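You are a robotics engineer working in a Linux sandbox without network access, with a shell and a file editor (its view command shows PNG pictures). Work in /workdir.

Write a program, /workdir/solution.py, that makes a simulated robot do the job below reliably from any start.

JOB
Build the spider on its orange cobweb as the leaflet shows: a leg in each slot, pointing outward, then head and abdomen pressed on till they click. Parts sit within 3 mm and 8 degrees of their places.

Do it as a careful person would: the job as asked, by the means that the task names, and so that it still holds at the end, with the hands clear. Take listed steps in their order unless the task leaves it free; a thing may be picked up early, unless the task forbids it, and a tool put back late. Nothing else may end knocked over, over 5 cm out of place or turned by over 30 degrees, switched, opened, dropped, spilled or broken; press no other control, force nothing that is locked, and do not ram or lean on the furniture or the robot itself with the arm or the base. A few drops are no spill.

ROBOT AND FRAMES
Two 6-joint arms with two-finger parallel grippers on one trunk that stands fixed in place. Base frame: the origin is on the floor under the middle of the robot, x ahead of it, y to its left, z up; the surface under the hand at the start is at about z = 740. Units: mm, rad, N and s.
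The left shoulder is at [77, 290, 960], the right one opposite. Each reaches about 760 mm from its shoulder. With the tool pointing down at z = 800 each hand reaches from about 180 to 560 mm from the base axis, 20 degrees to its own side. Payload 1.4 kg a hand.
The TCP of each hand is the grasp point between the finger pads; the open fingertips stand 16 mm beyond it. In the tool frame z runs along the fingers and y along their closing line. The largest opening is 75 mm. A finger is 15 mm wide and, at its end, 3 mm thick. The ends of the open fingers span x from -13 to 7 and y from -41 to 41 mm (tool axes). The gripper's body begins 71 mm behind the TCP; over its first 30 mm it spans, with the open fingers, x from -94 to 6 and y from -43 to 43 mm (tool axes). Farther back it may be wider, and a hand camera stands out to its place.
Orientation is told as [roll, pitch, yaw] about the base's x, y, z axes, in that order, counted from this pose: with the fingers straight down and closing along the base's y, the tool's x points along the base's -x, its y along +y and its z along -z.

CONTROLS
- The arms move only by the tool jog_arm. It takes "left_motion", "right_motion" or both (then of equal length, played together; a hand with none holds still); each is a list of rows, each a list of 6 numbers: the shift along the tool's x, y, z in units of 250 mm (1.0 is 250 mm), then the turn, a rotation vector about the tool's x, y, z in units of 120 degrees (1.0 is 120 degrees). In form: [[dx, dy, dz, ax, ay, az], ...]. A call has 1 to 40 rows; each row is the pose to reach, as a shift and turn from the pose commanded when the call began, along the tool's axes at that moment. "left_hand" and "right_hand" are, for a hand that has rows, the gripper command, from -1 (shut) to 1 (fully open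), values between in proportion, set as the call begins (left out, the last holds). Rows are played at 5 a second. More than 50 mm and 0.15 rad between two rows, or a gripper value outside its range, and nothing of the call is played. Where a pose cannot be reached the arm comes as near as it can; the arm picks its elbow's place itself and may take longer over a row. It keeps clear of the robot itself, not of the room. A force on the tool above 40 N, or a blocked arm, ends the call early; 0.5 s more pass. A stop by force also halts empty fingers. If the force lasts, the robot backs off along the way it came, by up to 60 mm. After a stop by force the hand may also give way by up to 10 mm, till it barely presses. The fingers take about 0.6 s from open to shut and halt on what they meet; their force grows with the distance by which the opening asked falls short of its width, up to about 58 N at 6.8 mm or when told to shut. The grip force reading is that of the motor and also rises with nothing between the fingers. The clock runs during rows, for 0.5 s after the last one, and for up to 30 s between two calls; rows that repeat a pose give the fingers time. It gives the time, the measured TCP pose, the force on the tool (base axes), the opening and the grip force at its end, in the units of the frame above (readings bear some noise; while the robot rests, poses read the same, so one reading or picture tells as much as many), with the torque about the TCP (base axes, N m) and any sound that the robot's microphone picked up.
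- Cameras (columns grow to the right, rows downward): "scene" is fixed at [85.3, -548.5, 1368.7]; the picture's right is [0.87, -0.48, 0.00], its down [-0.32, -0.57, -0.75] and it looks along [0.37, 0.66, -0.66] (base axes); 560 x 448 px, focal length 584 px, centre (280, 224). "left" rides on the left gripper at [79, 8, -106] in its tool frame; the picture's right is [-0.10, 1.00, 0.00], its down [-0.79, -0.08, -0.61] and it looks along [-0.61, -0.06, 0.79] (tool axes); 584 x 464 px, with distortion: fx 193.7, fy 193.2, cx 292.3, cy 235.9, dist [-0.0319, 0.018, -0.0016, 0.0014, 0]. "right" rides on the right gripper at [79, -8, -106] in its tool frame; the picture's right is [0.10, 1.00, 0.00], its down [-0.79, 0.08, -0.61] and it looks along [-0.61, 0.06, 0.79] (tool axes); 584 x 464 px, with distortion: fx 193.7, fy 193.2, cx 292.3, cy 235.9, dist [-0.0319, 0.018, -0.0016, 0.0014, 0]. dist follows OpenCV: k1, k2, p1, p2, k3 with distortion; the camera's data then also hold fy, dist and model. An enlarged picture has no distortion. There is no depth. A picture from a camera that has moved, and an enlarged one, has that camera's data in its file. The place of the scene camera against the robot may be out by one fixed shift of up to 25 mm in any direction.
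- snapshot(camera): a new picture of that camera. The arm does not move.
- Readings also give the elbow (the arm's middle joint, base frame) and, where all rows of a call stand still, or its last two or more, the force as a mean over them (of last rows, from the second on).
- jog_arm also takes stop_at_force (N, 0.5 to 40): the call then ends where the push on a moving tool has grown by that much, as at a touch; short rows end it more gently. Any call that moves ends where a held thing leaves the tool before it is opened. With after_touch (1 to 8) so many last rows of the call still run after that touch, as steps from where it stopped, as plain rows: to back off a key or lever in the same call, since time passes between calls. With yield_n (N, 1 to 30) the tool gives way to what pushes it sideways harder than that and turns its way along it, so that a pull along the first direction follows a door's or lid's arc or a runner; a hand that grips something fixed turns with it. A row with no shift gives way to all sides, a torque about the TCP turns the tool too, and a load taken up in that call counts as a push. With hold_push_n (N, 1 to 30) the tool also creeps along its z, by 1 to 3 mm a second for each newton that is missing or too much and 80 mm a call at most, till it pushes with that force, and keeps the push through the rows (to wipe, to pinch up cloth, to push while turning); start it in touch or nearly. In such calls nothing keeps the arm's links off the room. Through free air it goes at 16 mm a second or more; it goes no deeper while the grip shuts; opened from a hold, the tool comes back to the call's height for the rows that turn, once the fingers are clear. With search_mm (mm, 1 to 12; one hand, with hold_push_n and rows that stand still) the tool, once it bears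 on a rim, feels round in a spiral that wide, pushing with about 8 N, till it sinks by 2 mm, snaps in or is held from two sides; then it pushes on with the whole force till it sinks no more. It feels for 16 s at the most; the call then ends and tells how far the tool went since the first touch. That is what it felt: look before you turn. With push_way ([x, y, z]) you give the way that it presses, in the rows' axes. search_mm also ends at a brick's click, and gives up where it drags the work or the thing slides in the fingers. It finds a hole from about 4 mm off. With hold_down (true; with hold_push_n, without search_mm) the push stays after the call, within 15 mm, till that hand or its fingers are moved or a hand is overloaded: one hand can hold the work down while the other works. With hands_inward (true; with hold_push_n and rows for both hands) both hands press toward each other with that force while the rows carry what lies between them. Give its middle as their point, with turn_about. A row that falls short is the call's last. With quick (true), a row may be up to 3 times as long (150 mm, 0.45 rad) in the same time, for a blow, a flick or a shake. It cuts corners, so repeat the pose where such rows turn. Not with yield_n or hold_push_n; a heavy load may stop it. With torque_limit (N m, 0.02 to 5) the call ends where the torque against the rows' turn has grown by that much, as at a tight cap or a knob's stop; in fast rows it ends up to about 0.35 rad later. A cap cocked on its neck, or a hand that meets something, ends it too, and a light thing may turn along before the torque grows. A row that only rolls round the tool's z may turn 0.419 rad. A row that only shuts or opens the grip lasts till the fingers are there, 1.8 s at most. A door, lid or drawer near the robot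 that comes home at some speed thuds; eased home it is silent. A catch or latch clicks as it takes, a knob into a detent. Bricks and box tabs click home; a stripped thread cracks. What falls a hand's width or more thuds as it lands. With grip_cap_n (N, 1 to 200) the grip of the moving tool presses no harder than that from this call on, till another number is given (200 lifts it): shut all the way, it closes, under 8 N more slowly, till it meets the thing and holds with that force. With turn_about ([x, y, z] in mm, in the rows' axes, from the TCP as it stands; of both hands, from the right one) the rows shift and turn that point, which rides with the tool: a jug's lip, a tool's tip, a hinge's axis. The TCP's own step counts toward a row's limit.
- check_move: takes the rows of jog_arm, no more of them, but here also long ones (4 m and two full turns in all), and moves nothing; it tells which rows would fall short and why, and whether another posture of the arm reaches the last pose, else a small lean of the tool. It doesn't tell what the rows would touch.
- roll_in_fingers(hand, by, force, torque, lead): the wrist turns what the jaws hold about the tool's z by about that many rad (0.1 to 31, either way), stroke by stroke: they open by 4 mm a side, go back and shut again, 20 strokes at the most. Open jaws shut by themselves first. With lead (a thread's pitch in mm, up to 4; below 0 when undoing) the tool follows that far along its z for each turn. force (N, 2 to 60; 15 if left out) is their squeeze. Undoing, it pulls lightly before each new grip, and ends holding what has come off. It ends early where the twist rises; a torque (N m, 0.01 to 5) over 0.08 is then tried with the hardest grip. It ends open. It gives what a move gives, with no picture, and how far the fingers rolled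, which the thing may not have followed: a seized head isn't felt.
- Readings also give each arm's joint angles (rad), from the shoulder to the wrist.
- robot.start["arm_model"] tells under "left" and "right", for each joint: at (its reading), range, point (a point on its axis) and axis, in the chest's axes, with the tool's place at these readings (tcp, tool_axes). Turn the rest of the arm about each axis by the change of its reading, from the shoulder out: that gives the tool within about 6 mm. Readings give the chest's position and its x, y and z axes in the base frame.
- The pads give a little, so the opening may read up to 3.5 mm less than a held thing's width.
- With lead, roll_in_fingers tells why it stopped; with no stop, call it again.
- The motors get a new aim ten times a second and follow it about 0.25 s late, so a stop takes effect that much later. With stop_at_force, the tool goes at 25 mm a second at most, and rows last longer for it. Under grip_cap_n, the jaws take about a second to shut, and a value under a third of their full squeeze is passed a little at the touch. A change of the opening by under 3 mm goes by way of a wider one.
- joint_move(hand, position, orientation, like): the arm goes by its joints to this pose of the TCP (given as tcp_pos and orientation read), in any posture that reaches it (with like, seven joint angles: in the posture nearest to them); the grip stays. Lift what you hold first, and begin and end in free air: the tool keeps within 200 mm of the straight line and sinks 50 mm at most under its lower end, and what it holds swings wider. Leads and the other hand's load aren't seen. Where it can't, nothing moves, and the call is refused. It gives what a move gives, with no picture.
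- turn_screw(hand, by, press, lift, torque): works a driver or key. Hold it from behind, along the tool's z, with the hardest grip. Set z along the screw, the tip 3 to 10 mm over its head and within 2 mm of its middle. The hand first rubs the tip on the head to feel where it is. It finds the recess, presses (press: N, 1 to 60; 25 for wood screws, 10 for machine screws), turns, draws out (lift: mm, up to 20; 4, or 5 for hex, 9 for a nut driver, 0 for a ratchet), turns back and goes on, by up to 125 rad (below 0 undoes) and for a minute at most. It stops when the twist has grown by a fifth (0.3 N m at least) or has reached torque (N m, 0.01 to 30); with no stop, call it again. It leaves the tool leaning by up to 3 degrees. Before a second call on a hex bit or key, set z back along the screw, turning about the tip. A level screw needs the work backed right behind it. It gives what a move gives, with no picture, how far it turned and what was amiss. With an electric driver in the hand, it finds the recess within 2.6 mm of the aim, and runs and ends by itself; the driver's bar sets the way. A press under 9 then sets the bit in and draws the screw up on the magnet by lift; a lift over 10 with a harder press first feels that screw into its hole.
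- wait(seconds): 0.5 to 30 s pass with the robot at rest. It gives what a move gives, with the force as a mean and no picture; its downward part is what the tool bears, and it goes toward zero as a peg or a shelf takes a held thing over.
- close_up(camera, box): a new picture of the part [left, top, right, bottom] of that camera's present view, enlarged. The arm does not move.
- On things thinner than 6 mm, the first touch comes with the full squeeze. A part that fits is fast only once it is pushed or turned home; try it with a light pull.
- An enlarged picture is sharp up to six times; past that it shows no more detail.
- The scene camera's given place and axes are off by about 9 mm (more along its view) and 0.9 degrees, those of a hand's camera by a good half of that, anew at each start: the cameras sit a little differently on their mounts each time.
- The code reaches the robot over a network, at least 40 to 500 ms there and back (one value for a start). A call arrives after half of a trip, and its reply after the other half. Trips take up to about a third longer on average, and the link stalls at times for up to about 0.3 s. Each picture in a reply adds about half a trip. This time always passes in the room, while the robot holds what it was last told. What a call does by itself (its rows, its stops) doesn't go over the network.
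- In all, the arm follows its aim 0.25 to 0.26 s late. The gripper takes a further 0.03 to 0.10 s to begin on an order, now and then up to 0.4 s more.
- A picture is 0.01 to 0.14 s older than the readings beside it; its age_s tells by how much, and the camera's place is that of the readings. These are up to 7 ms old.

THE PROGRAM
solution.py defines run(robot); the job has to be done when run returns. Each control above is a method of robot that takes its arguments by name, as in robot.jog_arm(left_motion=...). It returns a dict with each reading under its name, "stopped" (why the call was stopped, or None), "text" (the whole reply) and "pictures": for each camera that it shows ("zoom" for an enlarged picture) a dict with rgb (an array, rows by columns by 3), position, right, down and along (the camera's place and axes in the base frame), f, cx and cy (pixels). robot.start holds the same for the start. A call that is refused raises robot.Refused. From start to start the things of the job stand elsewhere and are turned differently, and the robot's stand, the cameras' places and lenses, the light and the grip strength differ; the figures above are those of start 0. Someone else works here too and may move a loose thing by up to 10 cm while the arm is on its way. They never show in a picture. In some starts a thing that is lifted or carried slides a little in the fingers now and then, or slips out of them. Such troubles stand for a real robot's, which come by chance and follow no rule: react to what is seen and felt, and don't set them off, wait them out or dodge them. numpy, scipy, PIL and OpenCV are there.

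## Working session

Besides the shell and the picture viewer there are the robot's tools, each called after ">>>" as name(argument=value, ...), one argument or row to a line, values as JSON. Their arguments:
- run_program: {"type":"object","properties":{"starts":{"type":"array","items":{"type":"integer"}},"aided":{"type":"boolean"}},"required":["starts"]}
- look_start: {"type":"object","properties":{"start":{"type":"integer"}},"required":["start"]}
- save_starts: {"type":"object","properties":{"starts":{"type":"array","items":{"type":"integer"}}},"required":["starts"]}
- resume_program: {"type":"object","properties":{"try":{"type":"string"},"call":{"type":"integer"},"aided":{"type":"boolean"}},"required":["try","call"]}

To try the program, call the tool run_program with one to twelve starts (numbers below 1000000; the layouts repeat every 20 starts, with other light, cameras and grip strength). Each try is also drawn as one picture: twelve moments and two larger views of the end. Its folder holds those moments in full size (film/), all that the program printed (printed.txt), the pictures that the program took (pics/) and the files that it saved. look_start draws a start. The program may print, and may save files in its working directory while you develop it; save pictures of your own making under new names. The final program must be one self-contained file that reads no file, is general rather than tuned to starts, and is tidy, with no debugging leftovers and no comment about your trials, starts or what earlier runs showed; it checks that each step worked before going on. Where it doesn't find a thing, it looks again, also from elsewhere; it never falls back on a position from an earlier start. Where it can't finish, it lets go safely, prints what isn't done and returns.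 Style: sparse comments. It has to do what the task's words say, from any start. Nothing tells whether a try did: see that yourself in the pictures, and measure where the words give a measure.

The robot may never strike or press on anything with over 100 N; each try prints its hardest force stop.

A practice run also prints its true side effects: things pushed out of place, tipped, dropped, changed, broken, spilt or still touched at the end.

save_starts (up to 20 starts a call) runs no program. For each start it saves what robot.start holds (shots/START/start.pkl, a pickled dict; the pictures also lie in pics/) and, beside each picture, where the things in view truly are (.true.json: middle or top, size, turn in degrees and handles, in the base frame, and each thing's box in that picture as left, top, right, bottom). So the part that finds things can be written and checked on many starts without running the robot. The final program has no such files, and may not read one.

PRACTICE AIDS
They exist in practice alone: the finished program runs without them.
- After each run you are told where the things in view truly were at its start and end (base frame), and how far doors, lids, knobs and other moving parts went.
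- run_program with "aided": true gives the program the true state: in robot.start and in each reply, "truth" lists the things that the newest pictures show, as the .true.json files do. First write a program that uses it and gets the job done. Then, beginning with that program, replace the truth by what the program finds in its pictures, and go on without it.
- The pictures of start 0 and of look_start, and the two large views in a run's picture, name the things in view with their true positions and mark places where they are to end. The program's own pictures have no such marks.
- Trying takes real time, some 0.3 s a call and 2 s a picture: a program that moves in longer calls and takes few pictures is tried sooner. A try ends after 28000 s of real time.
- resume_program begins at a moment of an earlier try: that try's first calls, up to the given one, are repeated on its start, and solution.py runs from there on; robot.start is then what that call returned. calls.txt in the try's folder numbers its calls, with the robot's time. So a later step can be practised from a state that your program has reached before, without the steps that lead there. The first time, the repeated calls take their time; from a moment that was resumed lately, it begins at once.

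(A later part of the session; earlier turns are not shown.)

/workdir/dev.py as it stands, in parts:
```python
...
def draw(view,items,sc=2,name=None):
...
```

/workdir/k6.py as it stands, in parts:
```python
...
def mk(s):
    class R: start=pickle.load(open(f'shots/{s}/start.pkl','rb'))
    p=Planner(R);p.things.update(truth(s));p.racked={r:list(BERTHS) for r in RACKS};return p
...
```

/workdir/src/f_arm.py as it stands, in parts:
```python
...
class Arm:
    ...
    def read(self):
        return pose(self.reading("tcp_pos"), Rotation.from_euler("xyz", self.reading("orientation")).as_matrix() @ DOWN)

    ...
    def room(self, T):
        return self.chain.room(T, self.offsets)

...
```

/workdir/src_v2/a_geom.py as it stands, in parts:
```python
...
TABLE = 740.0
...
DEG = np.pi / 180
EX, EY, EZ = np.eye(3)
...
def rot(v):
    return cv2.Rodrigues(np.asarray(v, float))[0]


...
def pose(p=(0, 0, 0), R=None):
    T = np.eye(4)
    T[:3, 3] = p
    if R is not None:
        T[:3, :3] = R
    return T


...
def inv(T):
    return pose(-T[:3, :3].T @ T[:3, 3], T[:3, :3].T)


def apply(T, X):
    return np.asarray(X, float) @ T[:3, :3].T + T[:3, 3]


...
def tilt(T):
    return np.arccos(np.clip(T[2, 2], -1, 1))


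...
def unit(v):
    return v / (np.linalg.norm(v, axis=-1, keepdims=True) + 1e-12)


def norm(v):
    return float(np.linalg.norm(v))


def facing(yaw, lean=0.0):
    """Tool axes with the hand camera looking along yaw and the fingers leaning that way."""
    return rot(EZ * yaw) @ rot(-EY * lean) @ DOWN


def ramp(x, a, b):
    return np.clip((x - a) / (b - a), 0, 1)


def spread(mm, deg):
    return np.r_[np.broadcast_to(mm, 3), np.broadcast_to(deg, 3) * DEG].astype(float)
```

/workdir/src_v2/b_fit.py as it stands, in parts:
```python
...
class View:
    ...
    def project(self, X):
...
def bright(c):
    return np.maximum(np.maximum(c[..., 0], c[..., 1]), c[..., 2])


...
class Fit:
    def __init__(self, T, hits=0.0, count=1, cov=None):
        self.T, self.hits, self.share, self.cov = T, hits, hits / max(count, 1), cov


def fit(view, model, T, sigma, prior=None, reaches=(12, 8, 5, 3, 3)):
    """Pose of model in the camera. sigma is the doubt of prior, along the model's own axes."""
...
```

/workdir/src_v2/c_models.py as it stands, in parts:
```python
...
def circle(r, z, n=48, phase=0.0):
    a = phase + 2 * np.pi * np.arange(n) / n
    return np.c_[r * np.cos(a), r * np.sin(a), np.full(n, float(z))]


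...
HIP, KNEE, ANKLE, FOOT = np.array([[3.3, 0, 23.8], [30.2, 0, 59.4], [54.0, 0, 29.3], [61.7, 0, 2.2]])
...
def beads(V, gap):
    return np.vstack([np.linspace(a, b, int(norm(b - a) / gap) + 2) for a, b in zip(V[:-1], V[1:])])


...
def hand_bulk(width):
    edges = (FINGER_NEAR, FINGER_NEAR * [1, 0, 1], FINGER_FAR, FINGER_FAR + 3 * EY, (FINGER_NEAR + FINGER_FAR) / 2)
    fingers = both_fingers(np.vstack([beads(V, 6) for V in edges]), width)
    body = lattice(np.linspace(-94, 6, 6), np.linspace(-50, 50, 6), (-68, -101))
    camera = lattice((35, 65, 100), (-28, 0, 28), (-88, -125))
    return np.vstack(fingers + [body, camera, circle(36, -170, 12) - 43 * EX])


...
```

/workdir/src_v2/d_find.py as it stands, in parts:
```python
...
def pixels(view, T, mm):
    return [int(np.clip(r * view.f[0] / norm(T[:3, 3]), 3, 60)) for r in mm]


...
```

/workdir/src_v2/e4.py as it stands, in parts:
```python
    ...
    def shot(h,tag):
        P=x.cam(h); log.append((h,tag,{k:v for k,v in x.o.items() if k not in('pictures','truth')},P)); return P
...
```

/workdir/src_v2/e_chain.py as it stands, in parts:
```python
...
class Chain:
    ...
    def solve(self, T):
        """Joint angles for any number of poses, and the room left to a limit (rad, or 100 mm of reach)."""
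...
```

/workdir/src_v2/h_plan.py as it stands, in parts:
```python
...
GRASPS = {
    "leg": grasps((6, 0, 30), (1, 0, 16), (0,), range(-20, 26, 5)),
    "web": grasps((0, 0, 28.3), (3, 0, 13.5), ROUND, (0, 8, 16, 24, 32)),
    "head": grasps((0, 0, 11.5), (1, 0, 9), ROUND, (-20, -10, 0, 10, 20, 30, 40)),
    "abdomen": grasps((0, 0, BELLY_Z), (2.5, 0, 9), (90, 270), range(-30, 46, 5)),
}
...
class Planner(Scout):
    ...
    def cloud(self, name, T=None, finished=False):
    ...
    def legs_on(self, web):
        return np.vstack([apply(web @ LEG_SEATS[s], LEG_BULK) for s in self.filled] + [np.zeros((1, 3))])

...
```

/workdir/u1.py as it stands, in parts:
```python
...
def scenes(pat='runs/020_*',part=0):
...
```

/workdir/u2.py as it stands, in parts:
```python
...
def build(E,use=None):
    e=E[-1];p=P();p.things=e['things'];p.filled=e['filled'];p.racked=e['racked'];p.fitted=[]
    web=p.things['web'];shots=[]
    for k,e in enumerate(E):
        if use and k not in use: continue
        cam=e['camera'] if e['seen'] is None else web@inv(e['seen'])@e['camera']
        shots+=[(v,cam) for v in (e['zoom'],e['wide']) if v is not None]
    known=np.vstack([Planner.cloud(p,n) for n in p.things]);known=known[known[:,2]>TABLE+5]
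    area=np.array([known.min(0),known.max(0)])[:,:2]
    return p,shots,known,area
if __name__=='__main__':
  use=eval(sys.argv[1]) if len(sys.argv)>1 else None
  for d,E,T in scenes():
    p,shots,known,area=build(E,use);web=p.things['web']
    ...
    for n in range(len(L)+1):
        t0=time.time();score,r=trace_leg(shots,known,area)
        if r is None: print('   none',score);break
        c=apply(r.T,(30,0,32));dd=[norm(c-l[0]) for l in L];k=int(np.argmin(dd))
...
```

```bash
cd /workdir; cat > u_carve.py <<'E'
VOXEL = 3.5
BONES = beads(np.array([[0, 0, 11], [0, 0, 22], KNEE, ANKLE, FOOT]), 7) - KNEE


def ink(view):
    """Where the picture shows something thin, dark and colourless."""
    c = cv2.GaussianBlur(view.rgb, (0, 0), 0.7)
    level, size = bright(c), 2 * int(view.f[0] / 25) + 1
    around = cv2.morphologyEx(level, cv2.MORPH_CLOSE, np.ones((size, size), np.uint8)) + 1
    return ramp(level / around, 0.75, 0.5) * ramp((level - c.min(-1)) / around, 0.3, 0.18)


def carve(shots, known, low, high):
    """For each voxel: how black it looks in all the shots where nothing known lies in line with it."""
    grid = np.stack(np.meshgrid(*[np.arange(a, b, VOXEL) for a, b in zip(low, high)], indexing="ij"), -1)
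    sums = np.zeros(grid.shape[:3] + (2,))
    for view, camera in shots:
        free, K = np.float32(view.mask == 0), apply(inv(camera), known)
        for uv, z in zip(view.project(K), np.maximum(K[:, 2], 50)):
            cv2.circle(free, np.clip(uv, -99, 999).round().astype(int).tolist(), int(3 * view.f[0] / z + 1), 0, -1)
        uv = np.float32(view.project(apply(inv(camera), grid))).reshape(len(grid), -1, 2)
        layers = np.float32(np.dstack([ink(view) * free, free]) * (1 if view.dist is None else 0.5))
        sums += cv2.remap(layers, uv, None, cv2.INTER_LINEAR).reshape(sums.shape)
    return grid, sums[..., 0] / (sums[..., 1] + 0.6)


def leg_guesses(grid, black, rng):
    """Poses that lay a leg's spine through black voxels, the best first."""
    def score(p, R, volume, X=BONES):
        i = (p[:, None] + X @ R.swapaxes(1, 2) - grid[0, 0, 0]) / VOXEL
        return map_coordinates(volume, np.moveaxis(i, -1, 0), order=1).mean(1)

    blurred = gaussian_filter(black ** 2, 1.0)
    p = rng.choice(grid[black > 0.5], 200000)
    R = Rotation.from_quat(rng.normal(size=(len(p), 4))).as_matrix()
    top = np.argsort(-score(p, R, blurred, BONES[::3]))[:600]
    p, R = p[top], R[top]
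    for volume, sizes in ((blurred, np.geomspace(4, 1.5, 40)), (black, np.geomspace(2, 0.5, 40))):
        best = score(p, R, volume)
        for size in sizes:
            q = p + rng.normal(0, size / 2, p.shape)
            S = R @ Rotation.from_rotvec(rng.normal(0, size / 50, p.shape)).as_matrix()
            new = score(q, S, volume)
            up = new > best
            p[up], R[up], best[up] = q[up], S[up], new[up]
    guesses, floor = [], 0.75 * best.max()
    while len(guesses) < 5 and best.max() > floor:
        k = np.argmax(best)
        guesses.append(pose(p[k], R[k]) @ pose(-KNEE))
        best[(np.linalg.norm(p - p[k], axis=1) < 12) & (np.linalg.norm(R - R[k], axis=(1, 2)) < 0.5)] = 0
    return guesses


def fit_shots(shots, model, T):
    """One pose in the base frame that fits several pictures, each given with its camera's pose."""
    for mm in (3, 1.5):
        cov, hits, count = np.diag(spread(mm, 1.5 * mm) ** 2), 0, 0
        for view, camera in sorted(shots, key=lambda shot: shot[0].f[0]):
            S = inv(camera) @ T
            r = fit(view, model, S, cov + np.diag(spread(0.7, 0.3) ** 2), reaches=pixels(view, S, (mm, 0)))
            if r.cov is not None:
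                T, cov, hits, count = camera @ r.T, r.cov, hits + r.hits, count + r.count
    return Fit(T, hits, count)


def trace_leg(shots, known, area):
    """A leg, lying any way, that explains black in the shots which the known things do not."""
    grid, black = carve(shots, known, np.r_[area[0] - (50, 90), TABLE], np.r_[area[1] + 90, TABLE + 85])
    rng = np.random.default_rng(0)
    for _ in range(5):
        guesses = leg_guesses(grid, black, rng) if black.max() > 0.5 else []
        if not guesses:
            break
        r = max((fit_shots(shots, leg_model, T) for T in guesses), key=lambda r: r.hits)
        if r.share > 0.45 and r.hits > 250:
            return r
        black[np.linalg.norm(grid - apply(guesses[0], (30, 0, 32)), axis=-1) < 25] = 0
        black[cKDTree(apply(guesses[0], BONES + KNEE)).query(grid, distance_upper_bound=9)[0] < 9] = 0
    return None
E
sed -i 's/self.T, self.hits, self.share, self.cov = T, hits, hits \/ max(count, 1), cov/self.T, self.hits, self.count, self.share, self.cov = T, hits, count, hits \/ max(count, 1), cov/' src/b_fit.py
python3 - <<'E'
s=open('/workdir/u2.py').read()
s=s.replace("known=np.vstack([Planner.cloud(p,n) for n in p.things]);known=known[known[:,2]>TABLE+5]\n    area=np.array([known.min(0),known.max(0)])[:,:2]","known=np.vstack([Planner.cloud(p,n) for n in p.things])\n    area=np.array([known.min(0),known.max(0)])[:,:2]\n    known=np.vstack([Planner.cloud(p,n) for n in p.things if n!='web']+[Planner.legs_on(p,web)])")
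s=s.replace("score,r=trace_leg","score=0;r=trace_leg").replace("print('   none',score)","print('   none %.1fs'%(time.time()-t0))").replace("for d,E,T in scenes():","for d,E,T in scenes(sys.argv[2] if len(sys.argv)>2 else 'runs/020_*'):")
open('/workdir/u2.py','w').write(s)
E
(python3 u2.py "(0,1,2,5,6,7)" 'runs/020_start1*' > /tmp/a.txt &  python3 u2.py "(0,1,2,5,6,7)" 'runs/020_start[2-9]' > /tmp/b.txt; wait); cat /tmp/a.txt /tmp/b.txt
```

```text
runs/020_start1 6 [([461.0, -111.0, 748.0], 90), ([483.0, -64.0, 755.0], 103)]
   0.00 share 0.60 hits 1006  err 0.7 tilt 90/90  11.0s [ 461. -111.  747.] 
   0.00 share 0.52 hits 868  err 0.3 tilt 103/103  11.3s [483. -64. 755.] 
   none 24.3s
runs/020_start10 6 [([371.0, -148.0, 744.0], 90), ([456.0, 25.0, 785.0], 20)]
   0.00 share 0.90 hits 446  err 1.7 tilt 89/90  5.9s [ 370. -147.  744.] 
   none 24.1s
runs/020_start11 6 [([427.0, -297.0, 744.0], 90), ([496.0, -50.0, 770.0], 3)]
   0.00 share 0.85 hits 1312  err 0.7 tilt 4/3  5.5s [496. -50. 769.] 
   none 20.4s
runs/020_start13 3 [([413.0, -42.0, 782.0], 12), ([620.0, 34.0, 744.0], 90), ([301.0, -54.0, 744.0], 90), ([496.0, -62.0, 782.0], 12), ([477.0, -124.0, 764.0], 135)]
   0.00 share 0.94 hits 1530  err 1.7 tilt 90/90  7.3s [621.  33. 744.] 
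   0.00 share 0.89 hits 1449  err 1.2 tilt 135/135  7.7s [ 477. -125.  764.] 
   0.00 share 0.87 hits 1364  err 1.6 tilt 12/12  8.5s [497. -63. 782.] 
   0.00 share 0.83 hits 1309  err 0.8 tilt 12/12  7.9s [412. -43. 782.] 
   0.00 share 0.74 hits 261  err 6.8 tilt 96/90  6.8s [303. -54. 751.] 
   none 23.5s
runs/020_start4 5 [([461.0, -130.0, 762.0], 127), ([556.0, -85.0, 746.0], 93), ([549.0, -108.0, 749.0], 98)]
   0.00 share 0.78 hits 1296  err 0.5 tilt 94/93  5.3s [556. -85. 746.] 
   0.00 share 0.84 hits 1349  err 1.3 tilt 127/127  5.7s [ 460. -129.  761.] 
   0.00 share 0.75 hits 1216  err 0.8 tilt 98/98  6.5s [ 548. -109.  749.] 
   none 23.8s
runs/020_start5 6 [([357.0, 163.0, 747.0], 90), ([268.0, 187.0, 761.0], 127)]
   0.00 share 0.88 hits 1465  err 1.4 tilt 90/90  7.4s [358. 162. 746.] 
   0.00 share 0.92 hits 1096  err 1.1 tilt 127/127  7.7s [269. 187. 761.] 
   none 21.3s
runs/020_start7 3 [([376.0, 102.0, 745.0], 92), ([312.0, -185.0, 744.0], 90), ([432.0, -146.0, 744.0], 90), ([339.0, 88.0, 744.0], 90)]
   0.00 share 0.89 hits 1342  err 1.3 tilt 90/90  5.9s [ 431. -146.  744.] 
   0.00 share 0.66 hits 1002  err 119.7 tilt 0/92  5.3s [476.  44. 776.] BAD
   0.00 share 0.92 hits 911  err 0.8 tilt 93/92  5.2s [376. 103. 745.] 
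   0.00 share 0.85 hits 530  err 0.6 tilt 90/90  4.9s [339.  89. 744.] 
   0.00 share 0.99 hits 277  err 1.7 tilt 89/90  4.3s [ 312. -185.  742.] 
runs/020_start9 5 [([400.0, -212.0, 763.0], 131), ([488.0, -62.0, 782.0], 13), ([453.0, -78.0, 782.0], 12)]
   0.00 share 0.52 hits 805  err 1.2 tilt 11/13  7.0s [489. -63. 782.] 
   0.00 share 0.94 hits 634  err 1.2 tilt 132/131  6.8s [ 401. -212.  763.] 
   0.00 share 0.83 hits 1309  err 0.2 tilt 12/12  8.5s [453. -78. 782.] 
   none 29.7s
```

```bash
cd /workdir; cat > u3.py <<'E'
from u2 import *
d,E,T=next(scenes('runs/020_start10'))
p,shots,known,area=build(E,(0,1,2,5,6,7))
grid_,black=carve(shots,known,np.r_[area[0]-(50,90),TABLE],np.r_[area[1]+90,TABLE+85])
black[np.linalg.norm(grid_-[456,25,785],axis=-1)>70]=0
F=[fit_shots(shots,leg_model,T) for T in leg_guesses(grid_,black,np.random.default_rng(0))]
for r in F: print(r.share,r.hits,apply(r.T,(30,0,32)),tilt(r.T)/DEG)
r=max(F,key=lambda r:r.hits)
grid([cv2.resize(draw(v,[(leg_model,inv(c)@r.T)],2)[150:850,230:930],(500,500)) for v,c in shots if v.dist is None],3,'pics/a.png');print(p.filled)
E
python3 u3.py
```

```text
0.2105450082181105 282.13031101226807 [464.46   9.65 775.57] 72.39606445116708
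0.21332195095899628 262.38599967956543 [466.31  13.98 783.05] 80.56755587618733
0.27783530373429255 358.6853771209717 [456.68   9.58 791.55] 59.63395686233656
0.2211377172404221 288.14244556427 [457.15  10.42 787.29] 68.31566530220469
0.36007464241775017 540.472038269043 [457.97  24.87 785.09] 21.02914104848234
[0, 1, 2, 3, 4, 5]
```

View /workdir/pics/a.png

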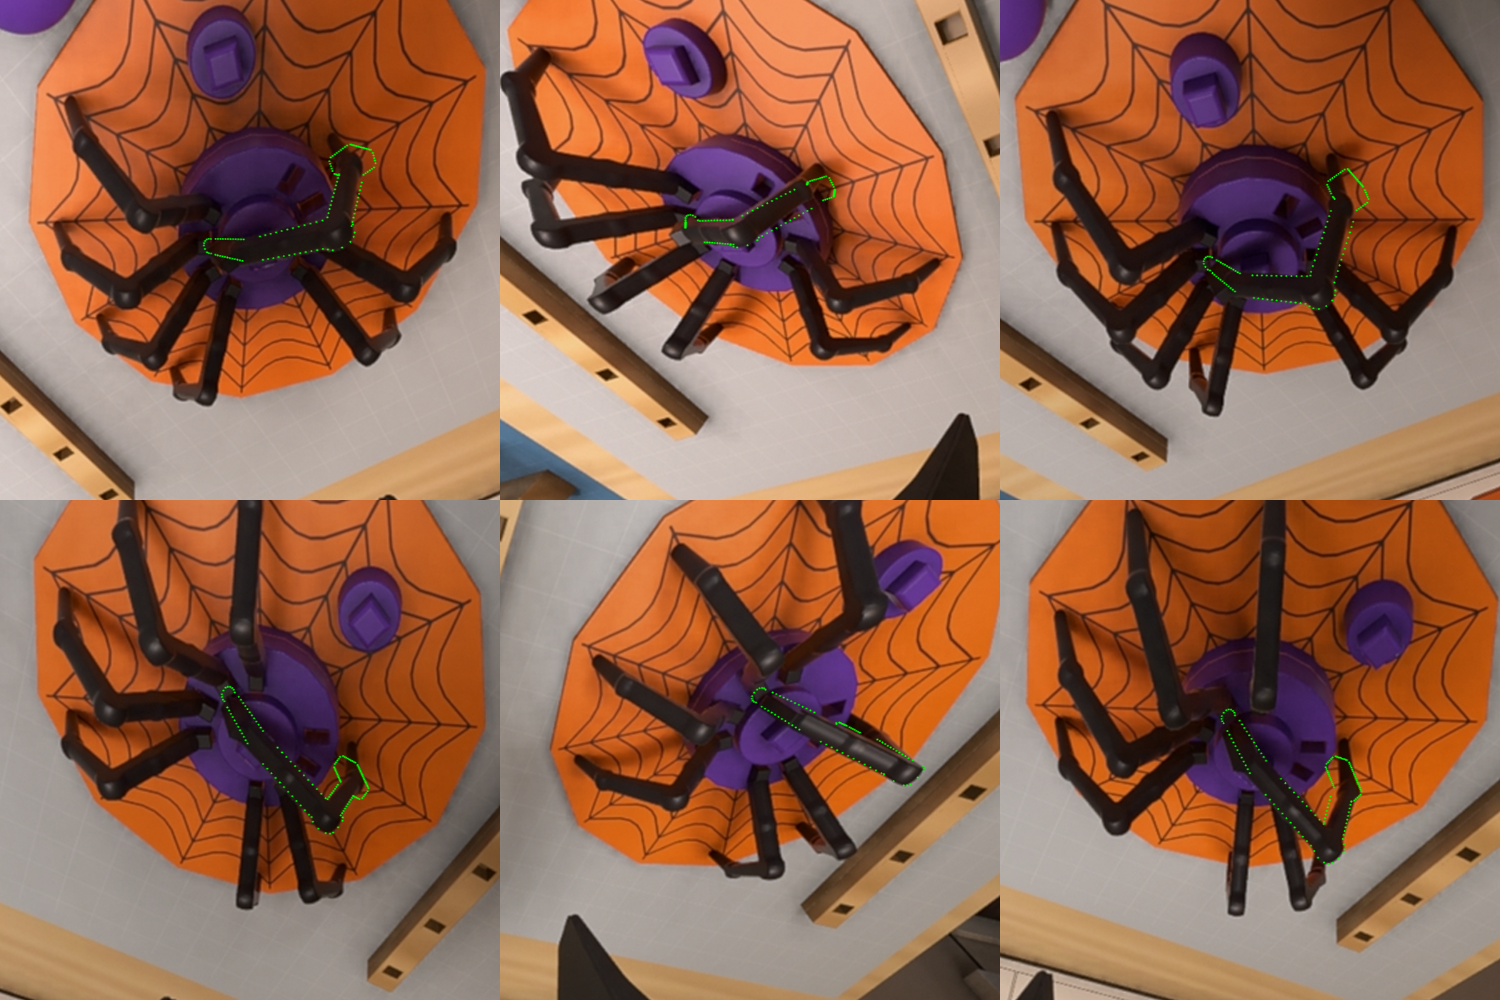

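```bash
cd /workdir; python3 - <<'E'
s=open('u_carve.py').read()
s=s.replace("while len(guesses) < 5 and","while len(guesses) < 8 and").replace("guesses.append(pose(p[k], R[k]) @ pose(-KNEE))","guesses += [pose(p[k], R[k] @ rot(EZ * flip)) @ pose(-KNEE) for flip in (0, np.pi)]")
open('u_carve.py','w').write(s)
E
python3 u3.py | head -9; cat > u4.py <<'E'
from k6 import *
p=mk(0);L,R=p.arms
def crossing(a,b,t,s,lean):
    """camera toward a"""
    u=unit(b-a);z=-s*EY;Rr=np.c_[-u,np.cross(z,-u),z]
    return pose(a+t*(b-a),Rr@rot(EY*-lean*DEG))@pose((-1,0,-13))
print(np.allclose(facing(0,0.3),facing(0)@rot(EY*-0.3)))
GA=np.array([crossing(ANKLE,FOOT,0.3,1,l) for l in (-15,0,15,30)]);GB=GRASPS['leg'][[4,6,8]]
for A in GA: print([round(cKDTree(apply(A,hand_bulk(16))).query(apply(B,hand_bulk(36)))[0].min(),1) for B in GRASPS['leg']])
res=[]
for x in range(300,480,20):
 for z in (860,890,920):
  for y in (-40,0,40):
   for phi in range(10,80,10):
    for psi in range(-60,61,15):
     for th in (-30,-15,0,15):
      H=pose((x,y,z),rot(EZ*psi*DEG)@rot(EY*th*DEG)@rot(EX*phi*DEG))@pose((-30,0,-32))
      res.append((x,y,z,phi,psi,th,H))
HH=np.array([r[-1] for r in res])
ra=np.minimum(L.room(HH[:,None]@GA),L.room(HH[:,None]@GA@pose(-45*EZ))).min(1);rb=np.minimum(R.room(HH[:,None]@GB),R.room(HH[:,None]@GB@pose(-50*EZ))).min(1)
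m=np.minimum(ra,rb)
for k in np.argsort(-m)[:12]: print(res[k][:6],ra[k].round(2),rb[k].round(2),L.chain.solve(HH[k]@GA[1])[0],R.chain.solve(HH[k]@GB[1])[0])
print(L.chain.range)
E
python3 u4.py
```

```text
0.2105450082181105 282.13031101226807 [464.46   9.65 775.57] 72.39606445116708
0.22894179711648083 299.45587062835693 [464.5   12.46 777.93] 72.89078850961506
0.21332195095899628 262.38599967956543 [466.31  13.98 783.05] 80.56755587618733
0.30178843785395854 405.9054489135742 [461.4   11.88 779.57] 83.45599598192085
0.27783530373429255 358.6853771209717 [456.68   9.58 791.55] 59.63395686233656
0.22586148183468766 293.3940649032593 [455.01   7.02 793.02] 61.968708916965774
0.2211377172404221 288.14244556427 [457.15  10.42 787.29] 68.31566530220469
0.24839576556010215 335.582679271698 [456.53   7.13 790.31] 61.743104294211534
[0, 1, 2, 3, 4, 5]
True
[np.float64(23.6), np.float64(25.8), np.float64(27.9), np.float64(29.7), np.float64(31.3), np.float64(32.7), np.float64(33.7), np.float64(34.5), np.float64(35.0), np.float64(35.5)]
[np.float64(19.3), np.float64(21.6), np.float64(23.7), np.float64(25.5), np.float64(27.1), np.float64(28.5), np.float64(29.5), np.float64(30.4), np.float64(30.8), np.float64(31.3)]
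[np.float64(12.9), np.float64(14.9), np.float64(16.9), np.float64(18.5), np.float64(20.2), np.float64(21.8), np.float64(23.1), np.float64(24.3), np.float64(24.8), np.float64(22.9)]
[np.float64(5.0), np.float64(6.9), np.float64(9.0), np.float64(9.7), np.float64(5.7), np.float64(8.2), np.float64(7.1), np.float64(5.7), np.float64(7.4), np.float64(8.0)]
(440, 40, 920, 50, -15, -30) 0.55 0.55 [-0.25  0.51  1.47  0.65  0.7  -1.28] [ 0.67  0.29  1.98 -0.21 -0.07  0.81]
(460, 40, 890, 50, -15, -30) 0.55 0.57 [-0.24  0.62  1.41  0.6   0.71 -1.27] [ 0.64  0.42  1.95 -0.31 -0.1   0.79]
(460, 40, 860, 50, -15, -30) 0.55 0.55 [-0.24  0.68  1.45  0.51  0.71 -1.27] [ 0.64  0.51  1.97 -0.43 -0.1   0.79]
(460, 40, 920, 50, -15, -30) 0.55 0.61 [-0.24  0.58  1.35  0.7   0.71 -1.27] [ 0.64  0.34  1.91 -0.19 -0.1   0.79]
(420, 40, 860, 50, -15, -15) 0.53 0.55 [-0.26  0.68  1.4   0.79  0.7  -1.3 ] [ 0.65  0.41  2.   -0.22 -0.2   0.97]
(460, 40, 920, 60, -15, -30) 0.53 0.51 [-0.29  0.5   1.39  0.72  0.51 -1.32] [ 0.58  0.39  1.99 -0.45 -0.28  0.82]
(400, 40, 890, 50, -15, -15) 0.51 0.53 [-0.28  0.56  1.47  0.83  0.69 -1.31] [ 0.68  0.27  2.03 -0.12 -0.17  0.99]
(440, 40, 890, 50, -15, -30) 0.55 0.51 [-0.25  0.56  1.52  0.55  0.7  -1.28] [ 0.67  0.37  2.02 -0.34 -0.07  0.81]
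(460, 0, 920, 50, -15, -30) 0.51 0.51 [-0.33  0.61  1.32  0.65  0.66 -1.37] [ 0.55  0.26  2.01 -0.21 -0.18  0.75]
(440, 40, 860, 60, -15, -15) 0.5 0.5 [-0.3   0.68  1.3   0.88  0.51 -1.34] [ 0.57  0.53  2.01 -0.49 -0.37  1.  ]
(460, 40, 860, 60, -15, -15) 0.5 0.57 [-0.29  0.76  1.17  0.94  0.52 -1.32] [ 0.54  0.57  1.93 -0.44 -0.39  0.99]
(440, 40, 860, 50, -15, -15) 0.5 0.61 [-0.25  0.75  1.28  0.86  0.7  -1.28] [ 0.61  0.45  1.92 -0.19 -0.23  0.95]
[[-2.    2.  ]
 [-1.54  2.06]
 [-1.    2.81]
 [-1.3   1.78]
 [-1.54  1.54]
 [-2.06  2.06]]
```

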